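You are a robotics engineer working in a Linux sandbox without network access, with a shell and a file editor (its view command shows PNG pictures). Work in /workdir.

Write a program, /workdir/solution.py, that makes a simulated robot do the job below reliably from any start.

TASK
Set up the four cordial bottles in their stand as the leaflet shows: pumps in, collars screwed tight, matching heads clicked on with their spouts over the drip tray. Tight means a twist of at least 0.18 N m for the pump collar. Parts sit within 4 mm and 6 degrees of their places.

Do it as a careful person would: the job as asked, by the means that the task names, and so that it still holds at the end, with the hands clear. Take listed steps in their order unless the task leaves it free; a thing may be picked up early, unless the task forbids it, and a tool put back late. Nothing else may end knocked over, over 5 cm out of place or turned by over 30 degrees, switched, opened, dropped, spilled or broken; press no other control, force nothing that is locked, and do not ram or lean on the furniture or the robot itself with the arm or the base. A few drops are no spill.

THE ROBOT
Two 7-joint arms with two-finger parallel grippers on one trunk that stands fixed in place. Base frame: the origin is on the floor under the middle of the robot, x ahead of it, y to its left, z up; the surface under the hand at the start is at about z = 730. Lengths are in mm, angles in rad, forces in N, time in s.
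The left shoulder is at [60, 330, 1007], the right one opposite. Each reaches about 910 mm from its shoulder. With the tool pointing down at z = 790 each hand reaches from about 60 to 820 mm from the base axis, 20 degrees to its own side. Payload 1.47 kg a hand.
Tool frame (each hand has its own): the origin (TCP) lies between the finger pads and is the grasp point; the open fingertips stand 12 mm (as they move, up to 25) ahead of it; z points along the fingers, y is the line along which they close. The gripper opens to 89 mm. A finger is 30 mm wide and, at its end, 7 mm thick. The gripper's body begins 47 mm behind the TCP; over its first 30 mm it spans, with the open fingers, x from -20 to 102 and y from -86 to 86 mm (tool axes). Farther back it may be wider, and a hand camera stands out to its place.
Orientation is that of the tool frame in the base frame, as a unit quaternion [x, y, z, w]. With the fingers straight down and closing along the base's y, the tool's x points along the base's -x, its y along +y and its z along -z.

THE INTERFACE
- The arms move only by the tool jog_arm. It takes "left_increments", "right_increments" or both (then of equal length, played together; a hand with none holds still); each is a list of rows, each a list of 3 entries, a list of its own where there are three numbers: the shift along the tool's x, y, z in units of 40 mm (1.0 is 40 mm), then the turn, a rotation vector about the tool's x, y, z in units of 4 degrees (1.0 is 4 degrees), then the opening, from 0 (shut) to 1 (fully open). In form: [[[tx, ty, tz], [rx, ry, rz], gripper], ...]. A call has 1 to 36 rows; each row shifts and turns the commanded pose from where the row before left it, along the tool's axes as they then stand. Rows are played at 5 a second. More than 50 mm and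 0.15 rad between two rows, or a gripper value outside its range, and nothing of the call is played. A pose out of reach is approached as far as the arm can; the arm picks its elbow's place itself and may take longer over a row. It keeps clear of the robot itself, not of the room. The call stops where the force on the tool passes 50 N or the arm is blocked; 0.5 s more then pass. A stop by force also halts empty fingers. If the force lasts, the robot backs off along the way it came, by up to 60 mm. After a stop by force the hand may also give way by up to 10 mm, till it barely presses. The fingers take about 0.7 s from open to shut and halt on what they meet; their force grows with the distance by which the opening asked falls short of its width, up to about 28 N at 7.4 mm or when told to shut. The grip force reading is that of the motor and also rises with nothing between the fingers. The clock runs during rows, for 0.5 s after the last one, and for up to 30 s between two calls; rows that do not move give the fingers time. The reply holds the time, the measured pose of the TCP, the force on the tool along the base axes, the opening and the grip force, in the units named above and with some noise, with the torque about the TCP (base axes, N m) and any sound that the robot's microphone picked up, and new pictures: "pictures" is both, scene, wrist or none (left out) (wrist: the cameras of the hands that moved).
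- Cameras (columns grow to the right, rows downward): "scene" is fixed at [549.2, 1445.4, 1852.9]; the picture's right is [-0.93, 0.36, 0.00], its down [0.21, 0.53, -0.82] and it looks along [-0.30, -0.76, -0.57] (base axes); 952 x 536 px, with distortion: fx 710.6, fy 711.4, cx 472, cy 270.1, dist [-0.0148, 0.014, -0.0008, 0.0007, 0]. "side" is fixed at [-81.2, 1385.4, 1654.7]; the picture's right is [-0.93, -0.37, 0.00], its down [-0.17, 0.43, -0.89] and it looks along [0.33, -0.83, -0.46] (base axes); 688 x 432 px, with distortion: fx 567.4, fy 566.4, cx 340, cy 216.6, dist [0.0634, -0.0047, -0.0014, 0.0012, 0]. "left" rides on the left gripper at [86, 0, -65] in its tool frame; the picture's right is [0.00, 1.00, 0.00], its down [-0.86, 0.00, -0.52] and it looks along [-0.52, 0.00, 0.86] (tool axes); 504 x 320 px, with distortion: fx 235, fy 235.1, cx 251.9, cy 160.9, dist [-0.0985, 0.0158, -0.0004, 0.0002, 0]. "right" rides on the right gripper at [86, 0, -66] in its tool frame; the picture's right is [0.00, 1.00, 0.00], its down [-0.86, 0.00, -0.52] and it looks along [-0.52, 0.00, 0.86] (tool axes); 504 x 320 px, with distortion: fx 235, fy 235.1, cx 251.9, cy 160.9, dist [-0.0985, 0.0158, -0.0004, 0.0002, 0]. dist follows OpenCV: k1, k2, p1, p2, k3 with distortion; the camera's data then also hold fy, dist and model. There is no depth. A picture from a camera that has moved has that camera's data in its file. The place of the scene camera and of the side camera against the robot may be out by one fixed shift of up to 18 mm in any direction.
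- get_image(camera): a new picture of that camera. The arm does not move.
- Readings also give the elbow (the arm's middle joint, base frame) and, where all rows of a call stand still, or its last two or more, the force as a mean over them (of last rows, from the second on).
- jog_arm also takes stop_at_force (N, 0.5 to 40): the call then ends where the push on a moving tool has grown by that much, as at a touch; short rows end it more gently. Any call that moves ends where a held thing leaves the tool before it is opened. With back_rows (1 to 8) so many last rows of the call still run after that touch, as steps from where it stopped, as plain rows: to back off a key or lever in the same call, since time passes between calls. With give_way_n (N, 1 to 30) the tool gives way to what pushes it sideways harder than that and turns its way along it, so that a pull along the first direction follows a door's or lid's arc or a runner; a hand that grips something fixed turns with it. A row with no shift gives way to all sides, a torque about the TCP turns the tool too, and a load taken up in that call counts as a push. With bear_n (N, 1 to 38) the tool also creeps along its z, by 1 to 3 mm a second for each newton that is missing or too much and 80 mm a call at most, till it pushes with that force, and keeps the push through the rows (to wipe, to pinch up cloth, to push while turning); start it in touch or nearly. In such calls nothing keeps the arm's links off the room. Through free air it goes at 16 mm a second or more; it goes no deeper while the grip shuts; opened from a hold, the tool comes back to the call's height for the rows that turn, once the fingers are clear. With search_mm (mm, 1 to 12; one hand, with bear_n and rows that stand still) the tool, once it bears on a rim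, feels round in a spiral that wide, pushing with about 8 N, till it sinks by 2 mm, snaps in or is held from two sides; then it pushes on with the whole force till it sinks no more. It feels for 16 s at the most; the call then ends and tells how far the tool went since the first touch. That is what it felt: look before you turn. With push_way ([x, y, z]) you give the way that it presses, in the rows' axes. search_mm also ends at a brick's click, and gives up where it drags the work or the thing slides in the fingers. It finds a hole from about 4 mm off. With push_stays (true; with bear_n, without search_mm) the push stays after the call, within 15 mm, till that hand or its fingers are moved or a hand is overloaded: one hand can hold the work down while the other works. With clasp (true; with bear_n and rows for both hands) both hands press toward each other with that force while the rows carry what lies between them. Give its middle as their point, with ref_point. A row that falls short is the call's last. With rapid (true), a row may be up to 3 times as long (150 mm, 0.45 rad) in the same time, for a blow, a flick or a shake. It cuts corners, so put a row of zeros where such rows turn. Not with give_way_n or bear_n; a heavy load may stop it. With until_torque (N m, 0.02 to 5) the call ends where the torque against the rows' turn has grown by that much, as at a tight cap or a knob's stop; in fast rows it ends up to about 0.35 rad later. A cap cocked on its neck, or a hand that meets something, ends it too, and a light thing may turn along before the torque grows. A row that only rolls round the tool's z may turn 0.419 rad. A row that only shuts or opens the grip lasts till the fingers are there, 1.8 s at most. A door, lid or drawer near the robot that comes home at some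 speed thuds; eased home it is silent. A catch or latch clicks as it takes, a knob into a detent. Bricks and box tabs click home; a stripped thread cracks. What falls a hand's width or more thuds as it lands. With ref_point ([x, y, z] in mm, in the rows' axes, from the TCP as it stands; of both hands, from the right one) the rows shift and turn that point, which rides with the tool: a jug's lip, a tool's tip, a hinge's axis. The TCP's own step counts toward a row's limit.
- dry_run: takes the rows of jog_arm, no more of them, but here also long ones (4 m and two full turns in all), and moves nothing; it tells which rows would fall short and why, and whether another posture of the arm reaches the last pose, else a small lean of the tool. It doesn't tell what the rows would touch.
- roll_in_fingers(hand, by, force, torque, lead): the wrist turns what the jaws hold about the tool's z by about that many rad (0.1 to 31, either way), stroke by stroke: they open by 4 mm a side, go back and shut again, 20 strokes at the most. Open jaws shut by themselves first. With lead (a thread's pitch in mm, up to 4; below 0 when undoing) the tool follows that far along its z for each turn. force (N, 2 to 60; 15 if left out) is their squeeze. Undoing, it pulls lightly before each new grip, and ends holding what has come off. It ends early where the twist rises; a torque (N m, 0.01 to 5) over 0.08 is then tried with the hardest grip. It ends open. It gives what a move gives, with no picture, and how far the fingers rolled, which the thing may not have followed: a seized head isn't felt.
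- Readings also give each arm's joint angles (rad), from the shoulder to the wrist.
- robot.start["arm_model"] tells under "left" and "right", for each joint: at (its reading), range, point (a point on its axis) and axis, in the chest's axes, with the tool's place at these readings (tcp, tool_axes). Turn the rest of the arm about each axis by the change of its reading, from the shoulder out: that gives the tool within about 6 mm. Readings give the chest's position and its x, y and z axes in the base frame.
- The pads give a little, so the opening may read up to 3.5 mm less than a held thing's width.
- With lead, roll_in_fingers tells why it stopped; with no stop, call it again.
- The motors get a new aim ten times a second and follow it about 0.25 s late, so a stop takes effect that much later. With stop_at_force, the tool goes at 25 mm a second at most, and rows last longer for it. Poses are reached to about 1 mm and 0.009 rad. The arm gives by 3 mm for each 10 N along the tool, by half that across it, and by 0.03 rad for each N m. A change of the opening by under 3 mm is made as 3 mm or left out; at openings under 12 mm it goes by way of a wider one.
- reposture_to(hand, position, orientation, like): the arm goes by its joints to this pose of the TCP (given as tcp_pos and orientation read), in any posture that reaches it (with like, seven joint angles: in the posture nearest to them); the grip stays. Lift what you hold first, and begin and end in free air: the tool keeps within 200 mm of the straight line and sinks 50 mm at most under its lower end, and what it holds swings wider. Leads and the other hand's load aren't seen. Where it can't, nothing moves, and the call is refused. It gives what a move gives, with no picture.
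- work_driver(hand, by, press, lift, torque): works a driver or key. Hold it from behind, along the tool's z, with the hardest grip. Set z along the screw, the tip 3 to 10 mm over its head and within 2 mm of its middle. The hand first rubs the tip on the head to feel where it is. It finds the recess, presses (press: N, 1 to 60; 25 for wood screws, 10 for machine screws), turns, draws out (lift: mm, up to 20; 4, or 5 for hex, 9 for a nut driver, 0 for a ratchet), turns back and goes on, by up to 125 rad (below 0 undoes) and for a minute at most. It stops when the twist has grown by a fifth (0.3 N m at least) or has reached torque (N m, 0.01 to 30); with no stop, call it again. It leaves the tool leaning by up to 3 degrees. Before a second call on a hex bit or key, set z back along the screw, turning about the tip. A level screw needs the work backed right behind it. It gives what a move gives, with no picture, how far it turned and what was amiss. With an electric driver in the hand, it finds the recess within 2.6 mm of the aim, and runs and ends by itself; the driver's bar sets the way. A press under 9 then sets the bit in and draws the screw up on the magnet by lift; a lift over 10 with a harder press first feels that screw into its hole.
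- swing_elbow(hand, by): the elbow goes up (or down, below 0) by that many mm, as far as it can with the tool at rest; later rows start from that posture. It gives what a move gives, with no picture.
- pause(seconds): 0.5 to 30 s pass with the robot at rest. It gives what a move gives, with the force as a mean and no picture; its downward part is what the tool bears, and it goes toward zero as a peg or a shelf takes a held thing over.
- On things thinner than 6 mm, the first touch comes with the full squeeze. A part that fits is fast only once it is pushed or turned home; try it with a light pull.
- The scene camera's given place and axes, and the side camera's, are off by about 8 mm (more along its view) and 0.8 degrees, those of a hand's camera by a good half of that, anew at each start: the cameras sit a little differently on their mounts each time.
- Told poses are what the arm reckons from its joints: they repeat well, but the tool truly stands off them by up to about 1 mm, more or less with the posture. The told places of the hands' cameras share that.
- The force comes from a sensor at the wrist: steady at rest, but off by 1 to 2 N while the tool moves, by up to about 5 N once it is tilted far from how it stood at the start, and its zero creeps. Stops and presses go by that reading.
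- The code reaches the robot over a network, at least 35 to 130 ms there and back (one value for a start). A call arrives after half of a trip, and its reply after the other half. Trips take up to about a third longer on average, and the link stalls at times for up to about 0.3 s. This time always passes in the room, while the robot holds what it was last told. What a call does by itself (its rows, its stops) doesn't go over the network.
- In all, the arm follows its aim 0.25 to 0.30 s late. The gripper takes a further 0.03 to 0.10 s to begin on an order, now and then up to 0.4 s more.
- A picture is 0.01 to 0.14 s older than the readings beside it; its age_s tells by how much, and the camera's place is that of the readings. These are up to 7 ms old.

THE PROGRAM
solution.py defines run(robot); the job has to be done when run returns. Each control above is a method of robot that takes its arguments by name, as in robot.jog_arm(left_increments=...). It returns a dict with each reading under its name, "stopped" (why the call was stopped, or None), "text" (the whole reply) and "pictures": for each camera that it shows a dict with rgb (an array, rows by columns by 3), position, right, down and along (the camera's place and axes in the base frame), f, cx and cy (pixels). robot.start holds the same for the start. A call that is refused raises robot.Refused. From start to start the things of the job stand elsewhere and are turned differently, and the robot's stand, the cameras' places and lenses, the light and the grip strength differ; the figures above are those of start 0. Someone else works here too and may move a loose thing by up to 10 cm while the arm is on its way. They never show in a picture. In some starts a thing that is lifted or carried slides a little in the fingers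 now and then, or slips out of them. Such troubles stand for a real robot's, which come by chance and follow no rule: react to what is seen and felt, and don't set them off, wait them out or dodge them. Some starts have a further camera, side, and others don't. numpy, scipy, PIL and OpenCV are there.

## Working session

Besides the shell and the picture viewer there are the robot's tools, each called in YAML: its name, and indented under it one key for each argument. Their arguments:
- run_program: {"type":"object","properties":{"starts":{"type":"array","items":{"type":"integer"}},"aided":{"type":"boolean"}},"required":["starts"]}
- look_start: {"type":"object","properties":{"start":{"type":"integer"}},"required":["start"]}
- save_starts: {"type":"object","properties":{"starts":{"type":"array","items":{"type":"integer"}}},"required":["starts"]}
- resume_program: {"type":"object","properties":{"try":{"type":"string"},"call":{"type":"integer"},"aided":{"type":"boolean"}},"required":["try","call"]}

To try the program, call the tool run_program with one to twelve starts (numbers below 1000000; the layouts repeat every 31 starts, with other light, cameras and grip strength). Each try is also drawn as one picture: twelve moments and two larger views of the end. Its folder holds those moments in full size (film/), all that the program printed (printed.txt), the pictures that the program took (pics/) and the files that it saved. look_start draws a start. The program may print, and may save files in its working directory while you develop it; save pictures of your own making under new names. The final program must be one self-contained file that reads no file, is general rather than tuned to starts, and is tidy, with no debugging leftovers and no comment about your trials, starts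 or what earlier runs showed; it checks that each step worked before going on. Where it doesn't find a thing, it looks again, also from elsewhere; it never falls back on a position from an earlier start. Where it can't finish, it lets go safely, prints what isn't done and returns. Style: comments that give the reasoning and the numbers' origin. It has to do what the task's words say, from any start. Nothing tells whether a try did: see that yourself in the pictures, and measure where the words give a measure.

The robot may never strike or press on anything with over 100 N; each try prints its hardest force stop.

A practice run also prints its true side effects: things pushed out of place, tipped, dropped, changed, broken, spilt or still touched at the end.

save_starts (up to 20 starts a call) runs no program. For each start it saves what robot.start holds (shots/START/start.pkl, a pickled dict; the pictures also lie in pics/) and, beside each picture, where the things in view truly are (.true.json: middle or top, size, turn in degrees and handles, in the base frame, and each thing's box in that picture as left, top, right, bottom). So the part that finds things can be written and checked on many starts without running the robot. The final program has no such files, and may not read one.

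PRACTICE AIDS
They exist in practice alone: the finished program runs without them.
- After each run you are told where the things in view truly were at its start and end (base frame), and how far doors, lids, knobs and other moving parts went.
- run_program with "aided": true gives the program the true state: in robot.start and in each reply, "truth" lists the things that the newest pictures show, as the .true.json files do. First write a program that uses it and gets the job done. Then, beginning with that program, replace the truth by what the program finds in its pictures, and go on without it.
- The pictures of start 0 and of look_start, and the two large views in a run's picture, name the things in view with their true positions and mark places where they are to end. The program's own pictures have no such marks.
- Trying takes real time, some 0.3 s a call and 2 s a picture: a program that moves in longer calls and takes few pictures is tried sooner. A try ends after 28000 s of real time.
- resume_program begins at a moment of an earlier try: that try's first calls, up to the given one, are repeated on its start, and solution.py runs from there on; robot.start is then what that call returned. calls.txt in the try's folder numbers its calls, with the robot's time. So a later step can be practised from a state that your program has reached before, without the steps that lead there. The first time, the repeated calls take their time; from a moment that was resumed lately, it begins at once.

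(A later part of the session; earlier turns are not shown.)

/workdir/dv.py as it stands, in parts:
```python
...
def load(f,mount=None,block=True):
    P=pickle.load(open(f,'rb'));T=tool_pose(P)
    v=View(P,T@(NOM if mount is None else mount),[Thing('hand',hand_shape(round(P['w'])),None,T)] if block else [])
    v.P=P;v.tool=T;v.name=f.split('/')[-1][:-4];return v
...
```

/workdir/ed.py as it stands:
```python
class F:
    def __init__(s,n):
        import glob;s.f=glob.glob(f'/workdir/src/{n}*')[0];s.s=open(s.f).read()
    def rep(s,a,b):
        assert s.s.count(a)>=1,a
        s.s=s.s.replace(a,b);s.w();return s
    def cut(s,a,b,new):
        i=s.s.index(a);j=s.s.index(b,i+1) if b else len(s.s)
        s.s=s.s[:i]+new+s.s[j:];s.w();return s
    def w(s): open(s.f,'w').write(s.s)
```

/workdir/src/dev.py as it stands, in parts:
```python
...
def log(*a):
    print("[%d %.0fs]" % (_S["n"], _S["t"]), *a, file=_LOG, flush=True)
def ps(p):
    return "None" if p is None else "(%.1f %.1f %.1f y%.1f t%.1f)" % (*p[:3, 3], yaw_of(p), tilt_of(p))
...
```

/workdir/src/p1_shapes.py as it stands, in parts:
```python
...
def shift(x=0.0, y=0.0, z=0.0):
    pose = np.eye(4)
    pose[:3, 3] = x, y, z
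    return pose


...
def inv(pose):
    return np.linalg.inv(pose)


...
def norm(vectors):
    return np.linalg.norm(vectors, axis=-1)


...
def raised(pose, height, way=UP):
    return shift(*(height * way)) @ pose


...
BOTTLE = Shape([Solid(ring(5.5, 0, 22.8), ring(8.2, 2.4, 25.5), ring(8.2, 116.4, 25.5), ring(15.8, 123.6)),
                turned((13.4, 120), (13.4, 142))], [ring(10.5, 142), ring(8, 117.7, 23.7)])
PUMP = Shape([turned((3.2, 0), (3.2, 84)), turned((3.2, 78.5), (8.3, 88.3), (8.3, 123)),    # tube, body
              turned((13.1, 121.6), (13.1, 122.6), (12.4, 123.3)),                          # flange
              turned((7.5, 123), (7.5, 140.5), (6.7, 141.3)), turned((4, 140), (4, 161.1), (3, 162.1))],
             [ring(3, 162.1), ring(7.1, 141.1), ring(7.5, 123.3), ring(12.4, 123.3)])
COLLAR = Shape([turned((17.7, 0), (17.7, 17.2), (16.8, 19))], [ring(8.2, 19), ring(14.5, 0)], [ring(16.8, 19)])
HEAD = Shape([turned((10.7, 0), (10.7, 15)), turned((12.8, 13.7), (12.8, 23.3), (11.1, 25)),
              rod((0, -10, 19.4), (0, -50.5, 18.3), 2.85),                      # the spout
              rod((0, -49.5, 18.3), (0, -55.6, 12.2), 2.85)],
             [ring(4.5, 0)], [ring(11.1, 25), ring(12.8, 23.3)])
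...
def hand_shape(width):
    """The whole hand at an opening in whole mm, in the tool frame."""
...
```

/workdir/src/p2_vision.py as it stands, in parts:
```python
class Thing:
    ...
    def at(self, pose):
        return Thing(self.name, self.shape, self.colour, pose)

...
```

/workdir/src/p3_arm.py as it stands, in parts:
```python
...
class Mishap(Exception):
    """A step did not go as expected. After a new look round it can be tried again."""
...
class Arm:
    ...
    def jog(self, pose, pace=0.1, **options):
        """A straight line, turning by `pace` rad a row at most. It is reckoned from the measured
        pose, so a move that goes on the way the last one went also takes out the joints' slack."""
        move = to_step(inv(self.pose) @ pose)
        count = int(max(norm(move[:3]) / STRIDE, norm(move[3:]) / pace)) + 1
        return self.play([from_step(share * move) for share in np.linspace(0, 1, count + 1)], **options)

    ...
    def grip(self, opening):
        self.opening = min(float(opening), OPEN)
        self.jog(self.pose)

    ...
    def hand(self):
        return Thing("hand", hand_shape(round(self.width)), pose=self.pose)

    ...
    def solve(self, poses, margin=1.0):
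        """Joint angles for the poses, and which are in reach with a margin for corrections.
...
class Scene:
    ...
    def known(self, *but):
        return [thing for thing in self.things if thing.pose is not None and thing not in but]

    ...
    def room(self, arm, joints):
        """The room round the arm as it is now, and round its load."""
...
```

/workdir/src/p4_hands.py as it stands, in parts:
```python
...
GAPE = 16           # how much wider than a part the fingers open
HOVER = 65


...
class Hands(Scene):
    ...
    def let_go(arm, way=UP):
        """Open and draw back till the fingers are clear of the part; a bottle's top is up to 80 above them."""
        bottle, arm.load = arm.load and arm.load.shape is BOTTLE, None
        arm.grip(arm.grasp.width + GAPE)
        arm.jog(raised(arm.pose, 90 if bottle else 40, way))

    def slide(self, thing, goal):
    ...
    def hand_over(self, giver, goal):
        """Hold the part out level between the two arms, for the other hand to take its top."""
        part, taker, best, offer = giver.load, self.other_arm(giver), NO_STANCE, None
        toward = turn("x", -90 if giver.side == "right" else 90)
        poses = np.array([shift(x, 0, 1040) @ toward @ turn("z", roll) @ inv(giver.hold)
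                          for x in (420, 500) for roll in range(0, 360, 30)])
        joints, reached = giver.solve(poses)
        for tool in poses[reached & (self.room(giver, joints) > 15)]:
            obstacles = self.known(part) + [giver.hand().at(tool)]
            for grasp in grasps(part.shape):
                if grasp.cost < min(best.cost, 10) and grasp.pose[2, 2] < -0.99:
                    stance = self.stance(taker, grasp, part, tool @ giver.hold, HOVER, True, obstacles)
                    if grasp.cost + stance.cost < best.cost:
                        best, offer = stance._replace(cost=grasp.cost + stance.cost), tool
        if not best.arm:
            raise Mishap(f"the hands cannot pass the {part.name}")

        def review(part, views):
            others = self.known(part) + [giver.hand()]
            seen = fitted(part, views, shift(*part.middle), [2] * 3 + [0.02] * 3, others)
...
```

```bash
cd /workdir && cat t44.py && cat x_slide.py && cat src/dev.py && cat build.py && cat kin.py
```

```text
# planner coverage for nudged (n) / fallen (f) parts: t44.py n|f seed0 seed1
exec(open('kin.py').read().split("if __name__=='__main__':\n  for n")[0])
def case(mode,seed):
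    global OUT
    rng=np.random.default_rng(seed);n=int(rng.integers(31));OUT=[];J,R=setup(n)
    J.look_round();OUT.clear()
    level=int(rng.choice([0,2,2,2,3,3] if mode=='n' else [0,1,2,3]));shape=(BOTTLE,PUMP,COLLAR,HEAD)[level]
    def fit_(c):
        P=J.next_parts(c);p=P[rng.integers(len(P))]
        if p.pose is not None and abs(p.pose[2,:3]).max()>.999 and p.lowest<MAT+2: J.spots.append(np.r_[p.pose[:2,3],p.lowest])
        if p.shape is COLLAR: J.tight.add(c)
        if p.shape is HEAD: J.clicked.add(c)
        p.pose=J.seat(p.shape,c);p.base=J.stand;J.stacks[c].append(p)
    for l in range(level):
        for c in J.order: fit_(c)
    k=int(rng.integers(4)) if level in(0,3) else 3
    if level==3 and J.heads[J.order[k]].pose is None: k=(k+1)%4
    for c in J.order[:k]: fit_(c)
    c=J.order[k];part=J.next_parts(c)[0];p0=part.pose;mat=mat_of(J.rack.pose);edge=J.rack.pose[0,3]-295
    for _ in range(500):
        a=rng.uniform(0,7);way=np.array([np.cos(a),np.sin(a),0])
        if mode=='n': pose=shift(*rng.uniform(40,100)*way)@levelled(part.at(p0))[0].pose
        else:
            at=p0[:3,3]+rng.uniform(0,.7)*(J.seat(shape,c)-p0)[:3,3]+rng.uniform(0,150)*way;RR=RESTS[shape][shape is PUMP:]
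            pose=turn('z',rng.uniform(0,360))@RR[rng.integers(len(RR))][0];pose=shift(*(at-part.at(pose).middle)[:2])@pose
        m=apply(inv(mat),part.at(pose).middle[None])[0];on=abs(m[0])<140 and -260<m[1]<40
        pose=raised(pose,(MAT if on else TABLE)-part.at(pose).lowest)
        if part.at(pose).middle[0]>edge+10 and J.gaps(apply(pose,shape.skin)[None],J.known(part))[0]>(6 if mode=='n' else 1): break
    part.pose=pose;part.base=None
    mv=J.move
    def move(t,p):
        if t is J.rack:
            for q in J.known(J.rack,J.stand,J.leaflet):
                m=apply(inv(mat_of(t.pose)),q.middle[None])[0]
                if not q.base and abs(m[0])<140 and -260<m[1]<40 and q.lowest>MAT-2: q.pose=p@inv(t.pose)@q.pose
        mv(t,p)
    J.move=move;J.steps_left=lambda:iter([(J.put,c,'')]*(len(J.stacks[c])==level))
    J.desc='%s %d L%d %s %s rack %s stand %s'%(mode,seed,n,part.name,ps(pose),apply(inv(mat),part.middle[None])[0,:2].round(),apply(inv(J.stand.pose),part.middle[None])[0,:2].round())
    return J,part,c
ROUNDS=2
if __name__=='__main__':
    for seed in (range(int(sys.argv[2]),int(sys.argv[3])) if sys.argv[2]!='l' else map(int,sys.argv[3:])):
        t0=time.time();J,part,c=case(sys.argv[1],seed)
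        try: J.work()
        except Exception as e: OUT.append('CRASH %r'%e)
        print_('FAIL' if any(J.steps_left()) else 'ok','%.0fs'%(time.time()-t0),J.desc,'|',' '.join(OUT)[:150],flush=True)
def _work(self):
    self.draw_stand_near = lambda: None
    self.look_round()
    around = self.known(self.stand)
    opts = [(self.gaps(apply(p, STAND.skin)[None], around)[0] - 0.1 * w[0], i, p) for i, w in enumerate(ring(80, 0)) for p in [shift(*w) @ self.stand.pose]]
    self.slide(self.stand, max(opts)[2])
Job.work = _work
Job.steps_left = lambda s: iter(())


# ================= DEV ONLY
import pickle, time, traceback
ROUNDS = 4
_LOG = open("log.txt", "w"); _S = {"n": 0, "pic": 0, "t": 0.0, "truth": None, "job": None}
np.set_printoptions(suppress=True, linewidth=200, legacy="1.25")
def log(*a):
    print("[%d %.0fs]" % (_S["n"], _S["t"]), *a, file=_LOG, flush=True)
def ps(p):
    return "None" if p is None else "(%.1f %.1f %.1f y%.1f t%.1f)" % (*p[:3, 3], yaw_of(p), tilt_of(p))
def st(p):
    s = to_step(p); return "[%.1f %.1f %.1f | %.1f %.1f %.1f]" % (*s[:3], *np.degrees(s[3:]))
def terr(thing):
    names = {STAND: "bottle stand", BOTTLE: "cordial bottle", PUMP: "pump", COLLAR: "pump collar", HEAD: "pump head"}
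    T = [t for t in _S["truth"] or [] if t["name"] == names.get(thing.shape)]
    if not T: return ""
    c = apply(thing.pose, np.array([(0, -22.5 * (thing.shape is HEAD), thing.shape.high[2] / 2)]))[0]
    t = min(T, key=lambda t: norm(c - t["centre"]))
    return "ERR %s tilt %d" % ((c - t["centre"]).round(1), t["tilt"]) if norm(c - t["centre"]) < 40 else "ERR far"
def overlay(v, t, others, size=300):
    pts = outline(t, v, others)[0]
    px = v.project(pts if len(pts) > 5 else apply(t.pose, t.shape.points)); lo, hi = px.min(0), px.max(0)
    s = min(max(hi - lo) * 1.15 + 24, 600); c0 = (lo + hi) / 2 - s / 2; k = size / s
    im = cv2.warpAffine(np.clip(v.rgb[:, :, ::-1], 0, 1) ** 0.75, np.array([[k, 0, -k * c0[0]], [0, k, -k * c0[1]]]), (size, size), flags=cv2.INTER_CUBIC)
    im = np.uint8(np.clip(im, 0, 1) * 255)
    for q in (v.project(pts) - c0) * k:
        cv2.circle(im, tuple(np.int32(np.clip(q, -1e4, 1e4) * 16).tolist()), 8, (255, 0, 255), -1, cv2.LINE_AA, 4)
    return im
def dev_fit(tag, part, g, scores, views, others):
    _S["pic"] += 1
    log("  %s#%d %s" % (tag, _S["pic"], part.name), ps(g.pose), "d", (g.middle - part.middle).round(1), "agr", np.round(scores, 2), terr(g))
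    cv2.imwrite("o%03d.jpg" % _S["pic"], overlay(views[-1], g, others))
def dev_hold(arm, view, part, best, others):
    _S["pic"] += 1
    log("  hold#%d %s" % (_S["pic"], part.name), "change", st(inv(part.pose @ arm.grasp.frame) @ best.pose @ arm.grasp.frame),
        "vs nominal", st(inv(arm.pose @ inv(arm.grasp.pose) @ arm.grasp.frame) @ best.pose @ arm.grasp.frame), "agr %.2f" % agreement(best, [view], others), terr(best))
    cv2.imwrite("o%03d.jpg" % _S["pic"], overlay(view, best, others))
_call = Arm.call
def _dcall(self, control, **k):
    if "like" in k and self.load:
        d = self.read("joint angles") - k["like"]; e = norm(self.pose[:3, 3] - k["position"])
        if abs(d).max() > 0.25 or e > 8: log("DRIFT", d.round(2), "off %.0f" % e, "j6 %.2f" % k["like"][5])
    r = _call(self, control, **k); _S["n"] += 1; _S["t"] = r["time"]
    if r.get("truth"): _S["truth"] = r["truth"]
    if r.get("pictures"):
        P = dict(r["pictures"][self.side]); P["rgb"] = cv2.imencode(".png", np.asarray(P["rgb"], np.uint8))[1]; J = _S["job"]
        pickle.dump(dict(P=P, side=self.side, pose=self.pose, w=self.width, mount=self.mount, gain=self.gain, truth=r.get("truth"),
                         things=[t.pose for t in J.things], load=J.things.index(self.load) if self.load else None,
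                         grasp=tuple(self.grasp) if self.grasp else None), open("s%04d.pkl" % _S["n"], "wb"))
    ex = [l for l in r["text"].split("\n") if not l.startswith(("left_", "right_", "chest", "time", "head pan", "truth", "left joints", "right joints"))]
    if "like" in k and abs(self.read("joint angles") - k["like"]).max() > 0.3: log("POSTURE", np.round(k["like"], 2), self.read("joint angles").round(2))
    opts = {a: b for a, b in k.items() if a in ("stop_at_force", "bear_n", "search_mm", "by")}
    print("[%d %.0fs]      ." % (_S["n"], _S["t"]), self.side[0], control[:4], opts or "", ps(self.pose @ DOWN), "w", self.width, "F", self.read("force"), "T", self.read("ft_torque"), " | ".join(ex)[:260], file=_LOG, flush=True)
    return r
Arm.call = _dcall
def _wrap(cls, name, before=None, after=None):
    f = getattr(cls, name)
    def g(self, *a, **k):
        if before: log(name.upper(), before(self, *a, **k))
        r = f(self, *a, **k)
        if after: after(self, r, *a)
        return r
    setattr(cls, name, g)
def _stance(s):
    return "none" if not s.arm else "%s cost %.1f grasp %.1f foot %d tool %s way %s" % (s.arm.side, s.cost, s.grasp.cost, s.grasp.by_foot, ps(s.tool @ DOWN), s.way.round(2))
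def _stock(self, views):
    for t in self.things:
        log("   stock", t.name, ps(t.pose), "" if t.pose is None else "agr %.2f %s" % (agreement(t, views, self.known(t)), terr(t)))
_wrap(Scene, "survey", None, _stock)
_wrap(Hands, "take", lambda s, p, stance, r: p.name + " " + _stance(stance))
_wrap(Hands, "fetch", None, lambda s, r, *a: log("PLACE", _stance(r)))
for _n in ("set_down", "hand_over", "slide"): _wrap(Hands, _n, lambda *a: "")
_wrap(Job, "install", lambda s, p, c: "%s -> %s cpu %.0f" % (p.name, c, time.process_time()))
_wrap(Job, "tighten", lambda s, c: c)
_init = Job.__init__
def _dinit(self, robot):
    _S["job"] = self; _init(self, robot)
Job.__init__ = _dinit
_run = run
def run(robot):
    try:
        _run(robot)
    except Exception:
        log(traceback.format_exc()); print(traceback.format_exc()[-400:])
    log("END cpu %.0f" % time.process_time())
import sys,glob
dev='dev' in sys.argv
s=''.join(open(f).read() for f in sorted(glob.glob('/workdir/src/p[0-9]*.py')))
if dev: s+=open('/workdir/src/dev.py').read()+''.join(open(f).read() for f in sys.argv[2:])
else: s=''.join(l for l in s.splitlines(True) if not l.rstrip().endswith('#DEV'))
open('/workdir/solution.py','w').write(s);compile(s,'solution.py','exec');print(len(s.splitlines()),'lines')
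# kinematic dry run of the planner on true layouts: kin.py starts...
exec(open('/workdir/ld.py').read().split('if __name__')[0])
import types
from lay import truth
VERB='-v' in sys.argv
def log(*a):
    if VERB or a[0]=='MISHAP': OUT.append(' '.join(map(str,a)))
class Fake:
    class Refused(Exception): pass
    def __init__(s,n): s.start=pickle.load(open(f'shots/{n%31}/start.pkl','rb'));s.n=0;s.w=0
    def st(s,a,pose,j=None):
        if j is None:
            J_,ok=a.solve([pose],0);j=J_[0]
            if not ok[0]: OUT.append('JOG out of reach '+ps(pose@DOWN))
        s.n+=1
        return {a.side+'_tcp_pos':pose[:3,3],a.side+'_orientation':Rotation.from_matrix(pose[:3,:3]).as_quat(),a.side+'_joint angles':j,'stopped':None,'text':'snap'}
    def reposture_to(s,hand,position,orientation,like):
        p=shift(*position);p[:3,:3]=Rotation.from_quat(orientation).as_matrix();return s.st(s.J.arms[hand=='right'],p,np.array(like))
    def jog_arm(s,**k):
        a=s.J.arms['right_increments' in k];p=a.pose
        for t,r,g in k[a.side+'_increments']: p=p@from_step(np.r_[40*np.array(t),np.radians(4*np.array(r))])
        if a.load and k.get('stop_at_force')==TOUCH/2: p=raised(p,3)
        elif a.load and k.get('stop_at_force')==TOUCH:
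            lo=TABLE+POCKET_FLOOR+HEIGHT[a.load.shape]+6*(a.load.shape is COLLAR);p=raised(p,max(0,lo-(p@a.hold)[2,3]))
        R=s.st(a,p);R[a.side+'_gripper_width']=g*89 if g else (a.grasp.width if a.load else s.w);R['stopped']='torque' if 'until_torque' in k else None;return R
    def roll_in_fingers(s,hand,**k):
        a=s.J.arms[hand=='right'];return dict(s.st(a,raised(a.pose,-6)),stopped='torque asked for',**{'fingers rolled':11.8})
def setup(n):
    R=Fake(n);J=Job(R);R.J=J
    for a in J.arms: a.mount=NOM
    T=true_things(truth(n));K=pickle.load(open(f'v/known{n}.pkl','rb')) if os.path.exists(f'v/known{n}.pkl') else None
    for i,t in enumerate(J.things):
        if K: t.pose=K[i]
        else:
            c=[x for x in T if x.shape is t.shape and x.colour==t.colour]
            if c: t.pose=c[0].pose;T.remove(c[0])
        if t.shape is PUMP: t.base=J.rack
        if t.shape is COLLAR and t.pose[2,2]<-.9: t.pose=t.pose@shift(z=19)@turn('y',180)
    def survey():
        J.park(J.arms[1])
        for a in J.arms:
            for l in LOOKOUTS[a.side]: J.travel(a,tool_at(*l))
        return []
    J.survey=survey;J.review=lambda *a:0;J.view=lambda *a:None;J.refit=lambda *a,**k:True
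    tk=J.take
    def take(part,st,rev):
        R.w=st.grasp.width;OUT.append('%s%s:%s%.0f'%(part.colour[0] if part.shape in(BOTTLE,HEAD) else '',part.name.split()[-1][0].upper(),st.arm.side[0],st.cost)+(' '+ps(st.tool@DOWN) if VERB else ''));return tk(part,st,lambda *a:0)
    J.take=take
    for nm in ('set_down','hand_over','slide'):
        def w(*a,f=getattr(J,nm),nm=nm): OUT.append(nm);return f(*a)
        setattr(J,nm,w)
    return J,R
fitted=lambda t,*a,**k:t
agreement=matched=lambda *a:1
spun=lambda *a:[]
print_=print
def print(*a): pass
if __name__=='__main__':
  for n in [int(a) for a in sys.argv[1:] if a!='-v']:
    OUT=[];t0=time.time();J,R=setup(n)
    try: J.work()
    except Mishap as e: OUT.append('CRASH %s'%e)
    print_(n,'%.0fs'%(time.time()-t0),R.n,('\n' if VERB else ' ').join(OUT),flush=True)
```

```bash
cd /workdir && python3 - <<'EOF'
from ed import F
F('p4').rep("""        joints, reached = giver.solve(poses)
        for tool in poses[reached & (self.room(giver, joints) > 15)]:
            obstacles = self.known(part) + [giver.hand().at(tool)]
""","""        joints, reached = giver.solve(poses)
        reached &= giver.solve(poses @ shift(z=-BACK_OFF[part.shape]), 0.3)[1]
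        opened = Thing("hand", hand_shape(round(giver.width + GAPE)))
        for tool in poses[reached & (self.room(giver, joints) > 15)]:
            obstacles = self.known(part) + [giver.hand().at(tool), opened.at(tool)]
""").rep('''        """Open and draw back till the fingers are clear of the part; a bottle's top is up to 80 above them."""
        bottle, arm.load = arm.load and arm.load.shape is BOTTLE, None
        arm.grip(arm.grasp.width + GAPE)
        arm.jog(raised(arm.pose, 90 if bottle else 40, way))
''','''        """Open and draw back till the fingers are clear of the part."""
        shape, arm.load = arm.load and arm.load.shape, None
        arm.grip(arm.grasp.width + GAPE)
        arm.jog(raised(arm.pose, BACK_OFF[shape], way))
''').rep("""HOVER = 65
""","""HOVER = 65          # how far from a part a hand stops to look
BACK_OFF = collections.defaultdict(lambda: 40, {BOTTLE: 90})    # a bottle's top is up to 80 above the fingertips
""")
EOF
grep -n "class Thing" -A32 src/p2_vision.py; python3 build.py dev; (timeout 550 python3 t44.py f l 10 165 191 61 > /tmp/a.txt &  timeout 550 python3 kin.py 3 22 26 9 14 > /tmp/b.txt; wait); cut -c1-260 /tmp/a.txt; cut -c1-330 /tmp/b.txt
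```

```text
3:class Thing:
4-    def __init__(self, name, shape, colour=None, pose=None):
5-        self.name, self.shape, self.colour, self.pose = name, shape, colour, pose
6-        self.base = None        # the thing that it sits in or on, if any
7-        self.lay = None         # the pose that it was last picked up from
8-        self.missed_at = np.zeros(3)    # where a close look last failed to show it
9-
10-    def at(self, pose):
11-        return Thing(self.name, self.shape, self.colour, pose)
12-
13-    def nearness(self, eye, points, grow):
14-        local = apply(inv(self.pose), np.vstack([eye, points]))
15-        return self.shape.nearness(local[0], local[1:], grow)
16-
17-    @property
18-    def middle(self):
19-        return apply(self.pose, (self.shape.low + self.shape.high)[None] / 2)[0]
20-
21-    @property
22-    def lowest(self):
23-        return apply(self.pose, self.shape.points)[:, 2].min()
24-
25-    @property
26-    def radius(self):
27-        return norm(self.shape.high - self.shape.low) / 2
28-
29-
30-# ---------------------------------------------------------------- pictures
31-
32-FOCAL, CANVAS = 235.0, np.array([568, 352])     # pinhole that holds a hand camera's picture
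33-PINHOLE = np.array([[FOCAL, 0, CANVAS[0] / 2], [0, FOCAL, CANVAS[1] / 2], [0, 0, 1]])
34-
35-
1949 lines
ok 20s f 10 L24 yellow head (447.2 -98.6 740.8 y-155.8 t82.1) rack [-207. -104.] stand [  2. 125.] | yH:r139 hand_over yH:l9
ok 10s f 165 L18 pump (602.1 -19.0 733.2 y-72.3 t85.3) rack [-216.   38.] stand [128. 109.] | P:r88 hand_over P:l1
ok 16s f 191 L3 teal head (628.5 -310.2 746.8 y97.3 t82.1) rack [-13. -46.] stand [294.  53.] | tH:r126 hand_over tH:l9
ok 8s f 61 L13 pump (529.8 -241.0 739.2 y-0.7 t85.3) rack [62. 11.] stand [372. 117.] | P:r27 MISHAP the right arm has no free way MISHAP the right arm has no free way JOG out of reach (557.3 -10.4 1018.9 y-124.7 t52.6)
3 75s 453 tB:l0 gB:l0 rB:r3 yB:r0 P:r15 P:r11 P:r11 P:r9 C:l13 C:r13 C:r13 slide R:r0 C:r18 tH:r35 set_down tH:l3 gH:r66 hand_over gH:l6 rH:r0 yH:r1
22 70s 432 tB:l0 gB:l0 rB:l0 yB:l0 P:r15 P:r11 P:r9 P:r11 C:l13 C:r13 C:r15 C:r20 tH:l1 gH:r66 hand_over gH:l6 rH:l0 yH:l0
26 76s 418 tB:l0 gB:l0 rB:l1 yB:r4 P:l9 P:r9 P:r9 P:r9 C:l10 C:l14 C:l15 C:r16 tH:l0 gH:l0 rH:r66 hand_over rH:l6 yH:l0
9 69s 398 tB:l0 gB:l0 rB:r17 yB:l0 P:r11 P:r9 P:r9 P:r9 C:r10 C:l10 C:r13 C:l15 tH:l0 gH:r23 rH:l0 yH:r0
14 84s 393 yB:l0 rB:l30 gB:l0 tB:l0 P:r11 P:r9 P:r9 P:r9 C:l10 C:r10 C:l14 C:r17 yH:l1 rH:r18 gH:r1 tH:r0
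```

```bash
cd /workdir && cat slp.py; ls -d runs/* 2>/dev/null | head -3; ls | head -80
```

```text
# natural slip-outs: where from, where found
import re,glob,sys
for f in sorted(sum((glob.glob('runs/%s/log.txt'%g) for g in sys.argv[1:]),[])):
    L=open(f).read().split('\n')
    for i,l in enumerate(L):
        m=re.search(r'MISHAP the (.*) has slipped',l)
        if not m: continue
        j=max(k for k in range(i) if 'TAKE' in L[k])
        mv=[re.search(r'\. (\w \w{4}).*?\((\S+) (\S+) (\S+) ',x).groups() for x in L[j:i] if ']      .' in x]
        src=[x for x in L[j:i] if 'refit#' in x and m[1] in x][-1]
        aft=[x for x in L[i:i+140] if 'stock '+m[1] in x][:1 if ' ' in m[1] else 4]
        print(f[5:-8],m[1],'from',re.search(r'\((.*?)\)',src)[1],'| last',[(a[2:],b[:-2],c[:-2],d[:-2]) for a,b,c,d in mv[-1:]],'| then',[re.search(r'\((.*?)\)|None',x)[0] for x in aft])
runs/003_start0
runs/004_start19
runs/005_start19
agr.py
att.py
bad_bot.pkl
bad_pum.pkl
base.py
build.py
c1.py
c2.py
c3.py
c4.py
c5.py
c6.py
cal.py
cal19.pkl
clk.py
col.pkl
dims.pkl
dv.py
e1.py
ed.py
fin.py
g1.py
kin.py
lay.py
ld.py
m1.py
m2.py
mis.sh
mont.py
mounts.pkl
mounts_cl.pkl
mounts_true.pkl
mvd.py
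o1
o1.txt
o2
o2.txt
ov.py
pics
pm.py
prof
runs
shots
slp.py
solution.py
src
src_bak_016
src_bak_023
src_bak_024
src_bak_027
start0
summ.py
t1.py
t10.py
t11.py
t12.py
t13.py
t14.py
t15.py
t16.py
t17.py
t18.py
t19.py
t2.py
t20.py
t21.py
t22.py
t23.py
t24.py
t25.py
t26.py
t27.py
t28.py
t29.py
t3.py
t30.py
t31.py
t32.py
t33.py
```

```bash
cd /workdir && python3 slp.py '02*' '01[6-9]*' 2>&1 | cut -c1-230
```

```text
019_start96 pump from 699.6 -423.1 744.0 y89.9 t0.0 | last [('jog_', '696', '-422', '900')] | then ['(699.6 -330.3 736.0 y89.9 t0.0)', '(651.8 84.7 766.0 y-153.5 t0.0)', '(699.8 -361.4 744.0 y89.9 t0.0)', '(699.5 -423.3 744.0 y89.
020_start135 red head from 476.1 -86.4 736.0 y-84.1 t0.0 | last [('jog_', '476', '-85', '770')] | then ['(490.2 -86.2 736.0 y-84.2 t0.0)']
020_start148 collar from 500.3 -309.1 736.0 y-0.0 t0.0 | last [('jog_', '495', '-304', '767')] | then ['(405.1 22.4 874.0 y-175.0 t0.0)', '(469.9 -279.9 736.0 y-0.0 t0.0)', '(474.7 28.7 874.0 y-175.0 t0.0)', '(544.4 34.9 874.0 y-1
021_start156 pump from 699.2 -299.1 744.0 y90.0 t0.0 | last [('jog_', '537', '-16', '1055')] | then ['(700.7 -330.5 736.0 y89.9 t0.0)', '(674.0 -52.3 766.0 y-15.6 t0.0)', '(704.6 588.2 748.9 y60.3 t85.3)', '(700.8 -361.6 744.0 y89
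021_start157 pump from 649.7 -272.1 744.0 y90.1 t0.0 | last [('jog_', '646', '-272', '1038')] | then ['(649.7 -179.8 736.0 y90.0 t0.0)', '(649.9 -86.7 744.0 y90.0 t0.0)', '(636.4 74.4 766.0 y-176.9 t0.0)', '(649.8 -148.6 744.0 y90
021_start157 collar from 604.5 -111.3 736.0 y-0.0 t0.0 | last [('jog_', '552', '-125', '813')] | then ['(560.5 -124.9 736.0 y-0.0 t0.0)', '(494.9 67.5 874.0 y-177.0 t0.0)', '(634.5 74.3 874.0 y-177.0 t0.0)', '(438.2 -12.9 730.0 y-
021_start157 green head from 468.2 -301.3 736.0 y81.3 t0.0 | last [('jog_', '468', '-301', '834')] | then ['(469.8 -299.2 736.0 y75.9 t0.0)']
021_start160 teal bottle from 622.5 486.5 736.0 y4.6 t0.0 | last [('jog_', '622', '487', '906')] | then ['(622.7 486.0 736.0 y6.0 t0.0)']
021_start160 pump from 700.1 -92.6 744.0 y90.7 t0.0 | last [('repo', '572', '183', '1046')] | then ['(700.4 -185.3 736.0 y90.9 t0.0)', '(701.2 -216.3 744.0 y90.9 t0.0)', '(702.4 -278.3 744.0 y90.9 t0.0)', '(508.5 168.2 733.2 y170.
021_start160 collar from 602.3 -221.3 736.0 y0.0 t0.0 | last [('jog_', '600', '-219', '831')] | then ['(590.5 -302.3 736.0 y-0.0 t0.0)', '(603.5 -219.1 736.0 y-0.0 t0.0)', '(657.4 91.0 874.0 y-93.8 t0.0)', '(600.1 -153.2 736.0 y-0
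021_start160 red head from 483.1 -16.5 730.0 y-137.2 t0.0 | last [('jog_', '482', '-16', '829')] | then ['(540.4 -29.0 755.0 y-80.1 t180.0)']
021_start163 pump from 599.7 -198.7 744.0 y90.0 t0.0 | last [('jog_', '538', '113', '1058')] | then ['(600.0 -229.4 736.0 y90.0 t0.0)', '(600.3 -136.3 744.0 y90.0 t0.0)', '(541.3 115.8 766.0 y-97.6 t0.0)', '(600.3 -322.6 744.0 y90
021_start163 collar from 495.2 -356.8 736.0 y-0.0 t0.0 | last [('jog_', '531', '47', '970')] | then ['(335.0 -309.1 734.8 y-0.3 t15.7)', '(533.1 -177.1 736.0 y0.0 t0.0)', '(531.7 47.4 880.0 y-97.5 t0.0)', '(549.1 186.0 874.0 y-97.
021_start163 yellow head from 453.2 -140.8 736.0 y151.4 t0.0 | last [('jog_', '453', '-140', '834')] | then ['(454.4 -139.4 736.0 y152.7 t0.0)']
021_start166 green bottle from 397.4 554.0 736.0 y1.9 t0.0 | last [('repo', '540', '152', '1001')] | then ['(541.4 160.2 777.5 y89.4 t18.2)']
021_start166 pump from 599.9 -148.5 744.0 y90.0 t0.0 | last [('jog_', '537', '236', '1058')] | then ['(600.2 -180.9 736.0 y90.0 t0.0)', '(600.4 -88.0 744.0 y90.0 t0.0)', '(600.4 -273.7 744.0 y90.0 t0.0)', '(600.5 -211.7 744.0 y90.
021_start166 collar from 485.1 -182.9 736.0 y-0.0 t0.0 | last [('jog_', '540', '95', '969')] | then ['(532.4 -96.3 736.0 y-0.0 t0.0)', '(457.3 -323.6 735.1 y-0.1 t16.9)', '(369.5 -13.0 730.0 y0.0 t0.0)', '(540.7 95.0 880.0 y-89.9 
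021_start166 collar from 369.2 -11.3 730.0 y0.0 t0.0 | last [('repo', '369', '-10', '955')] | then ['(597.1 -88.3 736.0 y0.0 t0.0)', '(539.7 24.5 874.0 y-90.0 t0.0)', 'None', '(540.6 94.8 880.0 y-90.0 t0.0)']
021_start167 pump from 549.6 -260.5 744.0 y90.1 t0.0 | last [('repo', '541', '77', '1064')] | then ['(550.1 -229.6 736.0 y90.1 t0.0)', '(549.8 -136.5 744.0 y90.1 t0.0)', '(550.1 -198.5 744.0 y90.1 t0.0)', '(541.9 77.5 766.0 y170.5
021_start167 collar from 278.7 -161.8 734.3 y0.5 t14.2 | last [('jog_', '331', '113', '973')] | then ['(331.8 112.3 880.0 y170.5 t0.0)', '(470.0 87.6 874.0 y170.5 t0.0)', '(486.1 -263.8 736.0 y0.1 t0.0)', '(401.2 99.6 874.0 y170.5
021_start167 green head from 345.7 -352.9 736.0 y19.0 t0.0 | last [('jog_', '470', '86', '980')] | then ['(606.9 283.8 730.0 y-8.9 t0.0)']
021_start170 teal bottle from 490.8 416.2 736.0 y42.1 t0.0 | last [('jog_', '490', '416', '841')] | then ['(493.7 414.5 736.0 y42.3 t0.0)']
021_start170 red bottle from 554.6 317.4 736.0 y70.1 t0.0 | last [('jog_', '554', '316', '906')] | then ['(554.9 318.0 736.0 y-11.4 t0.0)']
021_start170 pump from 654.3 -91.3 744.0 y90.0 t0.0 | last [('jog_', '621', '53', '1058')] | then ['(654.5 -184.7 736.0 y90.0 t0.0)', '(625.5 51.0 766.0 y168.3 t0.0)', '(654.7 -153.6 744.0 y90.0 t0.0)', '(556.3 67.9 766.0 y168.3 t
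021_start170 collar from 524.9 -69.7 736.0 y-0.3 t0.0 | last [('jog_', '556', '66', '969')] | then ['(587.1 -68.8 736.0 y0.1 t0.0)', '(578.6 -265.0 736.0 y-0.2 t0.0)', '(507.3 -287.8 736.0 y-0.0 t0.0)', '(555.8 66.4 880.0 y168.3 t
021_start170 teal head from 487.9 -203.8 736.0 y137.3 t0.0 | last [('jog_', '487', '-203', '835')] | then ['(493.5 -202.7 736.0 y140.0 t0.0)']
021_start174 green bottle from 396.3 406.3 736.0 y76.3 t0.0 | last [('repo', '493', '88', '1024')] | then ['(490.7 89.0 763.3 y-0.7 t0.0)']
021_start175 teal bottle from 510.4 342.9 736.0 y102.2 t0.0 | last [('jog_', '510', '343', '906')] | then ['(510.1 343.7 736.0 y100.7 t0.0)']
021_start175 pump from 599.8 -397.0 744.0 y91.7 t0.0 | last [('repo', '540', '-2', '1099')] | then ['(598.1 -303.5 736.0 y91.6 t0.0)', '(531.0 63.4 766.0 y-92.3 t0.0)', '(597.6 -272.5 744.0 y91.6 t0.0)', '(599.3 -334.4 744.0 y91.6
021_start175 collar from 498.7 -334.0 736.0 y0.0 t0.0 | last [('repo', '491', '-97', '975')] | then ['(520.8 -395.3 736.0 y-0.0 t0.0)', '(530.3 60.9 874.0 y-92.2 t0.0)', '(394.6 -133.3 730.0 y0.0 t0.0)', '(348.1 -349.3 736.0 y0.0 
021_start175 green head from 426.1 -408.0 736.0 y-87.9 t0.0 | last [('jog_', '425', '-408', '835')] | then ['(432.7 -406.8 736.0 y-91.9 t0.0)']
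021_start178 pump from 649.1 -87.0 744.0 y90.0 t0.0 | last [('jog_', '577', '238', '1058')] | then ['(650.3 -179.6 736.0 y90.0 t0.0)', '(579.4 236.9 766.0 y-85.5 t0.0)', '(650.4 -148.5 744.0 y90.0 t0.0)', '(650.4 -210.5 744.0 y90.
021_start178 collar from 549.5 -214.0 736.0 y-0.0 t0.0 | last [('jog_', '547', '-211', '766')] | then ['(587.1 -143.6 736.0 y0.0 t0.0)', '(585.1 167.4 874.0 y-85.5 t0.0)', '(554.5 -215.0 736.0 y-0.0 t0.0)', '(557.3 -271.6 736.0 y0
021_start178 collar from 517.1 -189.6 736.0 y-0.0 t0.0 | last [('repo', '564', '114', '984')] | then ['(512.7 126.9 752.1 y0.5 t11.9)', '(584.9 167.7 874.0 y-85.5 t0.0)', '(596.6 28.3 874.0 y-85.5 t0.0)', '(557.4 -272.1 736.0 y-0.
021_start178 green head from 446.5 -290.3 736.0 y51.6 t0.0 | last [('jog_', '444', '-289', '838')] | then ['(450.2 -289.0 736.0 y42.7 t0.0)']
021_start178 green head from 449.4 -289.7 736.0 y42.8 t0.0 | last [('jog_', '447', '-287', '773')] | then ['(448.7 -287.9 736.0 y43.3 t0.0)']
021_start178 green head from 447.4 -289.0 736.0 y43.6 t0.0 | last [('repo', '413', '-236', '1057')] | then ['(626.5 -24.4 755.0 y-59.0 t180.0)']
023_start200 pump from 599.3 -186.4 744.0 y90.0 t0.0 | last [('jog_', '598', '-186', '897')] | then ['(600.2 -279.8 736.0 y89.9 t0.0)', '(600.3 -186.8 744.0 y89.9 t0.0)', '(600.4 -372.9 744.0 y89.9 t0.0)', '(600.7 -310.7 744.0 y89
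023_start200 teal head from 424.6 -245.0 736.0 y-89.9 t0.0 | last [('repo', '424', '-244', '965')] | then ['(458.4 -12.4 778.4 y-68.4 t180.0)']
023_start203 red bottle from 653.5 315.0 736.0 y55.3 t0.0 | last [('jog_', '653', '314', '906')] | then ['(654.8 221.0 755.5 y-78.5 t90.0)']
023_start203 red bottle from 657.4 220.2 755.5 y-78.7 t90.0 | last [('jog_', '573', '52', '960')] | then ['(718.7 -26.7 755.5 y129.9 t90.0)']
024_start234 green bottle from 592.5 502.8 736.0 y-10.5 t0.0 | last [('repo', '592', '502', '1036')] | then ['(658.4 379.5 736.0 y92.0 t0.0)']
024_start234 yellow bottle from 507.9 330.4 736.0 y101.8 t0.0 | last [('repo', '507', '329', '1037')] | then ['None']
024_start238 yellow bottle from 639.2 359.3 736.0 y30.1 t0.0 | last [('jog_', '637', '359', '845')] | then ['(638.0 359.3 736.0 y30.9 t0.0)']
024_start238 yellow bottle from 638.5 359.3 736.0 y30.9 t0.0 | last [('repo', '637', '358', '1080')] | then ['(600.9 234.7 761.5 y-86.1 t90.0)']
024_start239 collar from 599.6 -263.2 736.0 y0.0 t0.0 | last [('repo', '597', '-264', '962')] | then ['(650.9 -132.1 736.0 y0.0 t0.0)', '(674.6 112.0 874.0 y-169.6 t0.0)', '(540.4 7.7 734.0 y-0.6 t13.1)', '(434.7 -324.0 734.5 y-0.
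025_start178 teal bottle from 597.6 541.0 736.0 y37.4 t0.0 | last [('jog_', '597', '540', '841')] | then ['(597.1 540.1 736.0 y39.9 t0.0)']
025_start203 collar from 693.6 -231.6 736.0 y-0.0 t0.0 | last [('jog_', '686', '-233', '767')] | then ['(581.9 50.7 874.0 y-153.7 t0.0)', '(651.2 -245.9 736.0 y-0.0 t0.0)', '(706.0 112.7 874.0 y-153.7 t0.0)', '(643.9 81.9 874.0 y-
025_start203 red head from 505.0 -115.9 736.0 y167.7 t0.0 | last [('jog_', '505', '-115', '834')] | then ['(580.7 -85.4 746.8 y136.1 t79.9)']
025_start234 pump from 751.6 -118.8 744.0 y84.7 t0.0 | last [('jog_', '748', '-120', '900')] | then ['(743.7 -211.9 736.0 y84.7 t0.0)', '(647.9 80.1 766.0 y-153.7 t0.0)', '(585.4 52.3 766.0 y-153.7 t0.0)', '(752.3 -119.3 744.0 y84
025_start239 collar from 650.9 -130.8 736.0 y-0.0 t0.0 | last [('jog_', '643', '-132', '831')] | then ['None', '(673.9 112.1 874.0 y-169.8 t0.0)', '(537.0 87.1 874.0 y-169.8 t0.0)', '(605.6 99.6 874.0 y-139.9 t0.0)']
028_start135 green bottle from 397.0 554.3 736.0 y92.0 t0.0 | last [('jog_', '397', '554', '907')] | then ['(415.7 545.1 736.0 y85.9 t0.0)']
028_start135 collar from 485.1 -182.2 736.0 y0.0 t0.0 | last [('repo', '381', '75', '840')] | then ['(531.3 -95.0 736.0 y-0.0 t0.0)', '(456.6 -322.4 735.0 y-0.0 t16.4)', '(361.8 86.0 730.0 y0.2 t0.0)', '(368.3 -11.5 730.0 y-0.0 t0
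028_start239 collar from 651.0 -130.6 736.0 y-0.0 t0.0 | last [('jog_', '643', '-132', '832')] | then ['(674.5 111.6 874.0 y-169.8 t0.0)', 'None', '(605.7 99.1 874.0 y-169.8 t0.0)', '(537.1 86.9 874.0 y-79.8 t0.0)']
028_start255 collar from 441.5 -280.7 736.0 y-0.0 t0.0 | last [('jog_', '440', '-278', '832')] | then ['(638.7 -87.1 736.0 y-0.0 t0.0)', '(616.8 -157.4 736.0 y-0.0 t0.0)', '(687.4 167.4 874.0 y172.7 t0.0)', '(568.1 -128.7 736.0 y0
```

```bash
cd /workdir && cat > x_drop.py <<'EOF'

# practice only: the jaws open on the way once for each kind of part, to exercise the recovery
_rng = np.random.default_rng()
_when = {s: int(_rng.integers(4)) for s in (BOTTLE, PUMP, COLLAR, HEAD)}
_far = {s: _rng.uniform(40, 260) for s in _when}
_play = Arm.play
def _dplay(self, poses, **o):
    J = _S["job"]; p = self.load
    if p and not o and len(poses) > 2 and p.shape in _when and sum(t.base is J.stand for t in J.things if t.shape is p.shape) >= _when[p.shape]:
        ab = [self.pose @ inv(poses[0]) @ q for q in poses]
        d = [norm((q @ self.hold - p.lay)[:2, 3]) > _far[p.shape] for q in ab]
        if any(d[1:]):
            k = d.index(True, 1); del _when[p.shape]
            _play(self, poses[:k + 1]); log("DROP", p.name, ps(p.pose))
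            self.load = None; self.grip(self.width + 12); self.grip(0); self.load = p; self.jog(self.pose)
            raise Mishap("it stayed in the hand")
    return _play(self, poses, **o)
Arm.play = _dplay
EOF
python3 build.py dev x_drop.py
```

```text
1967 lines
```

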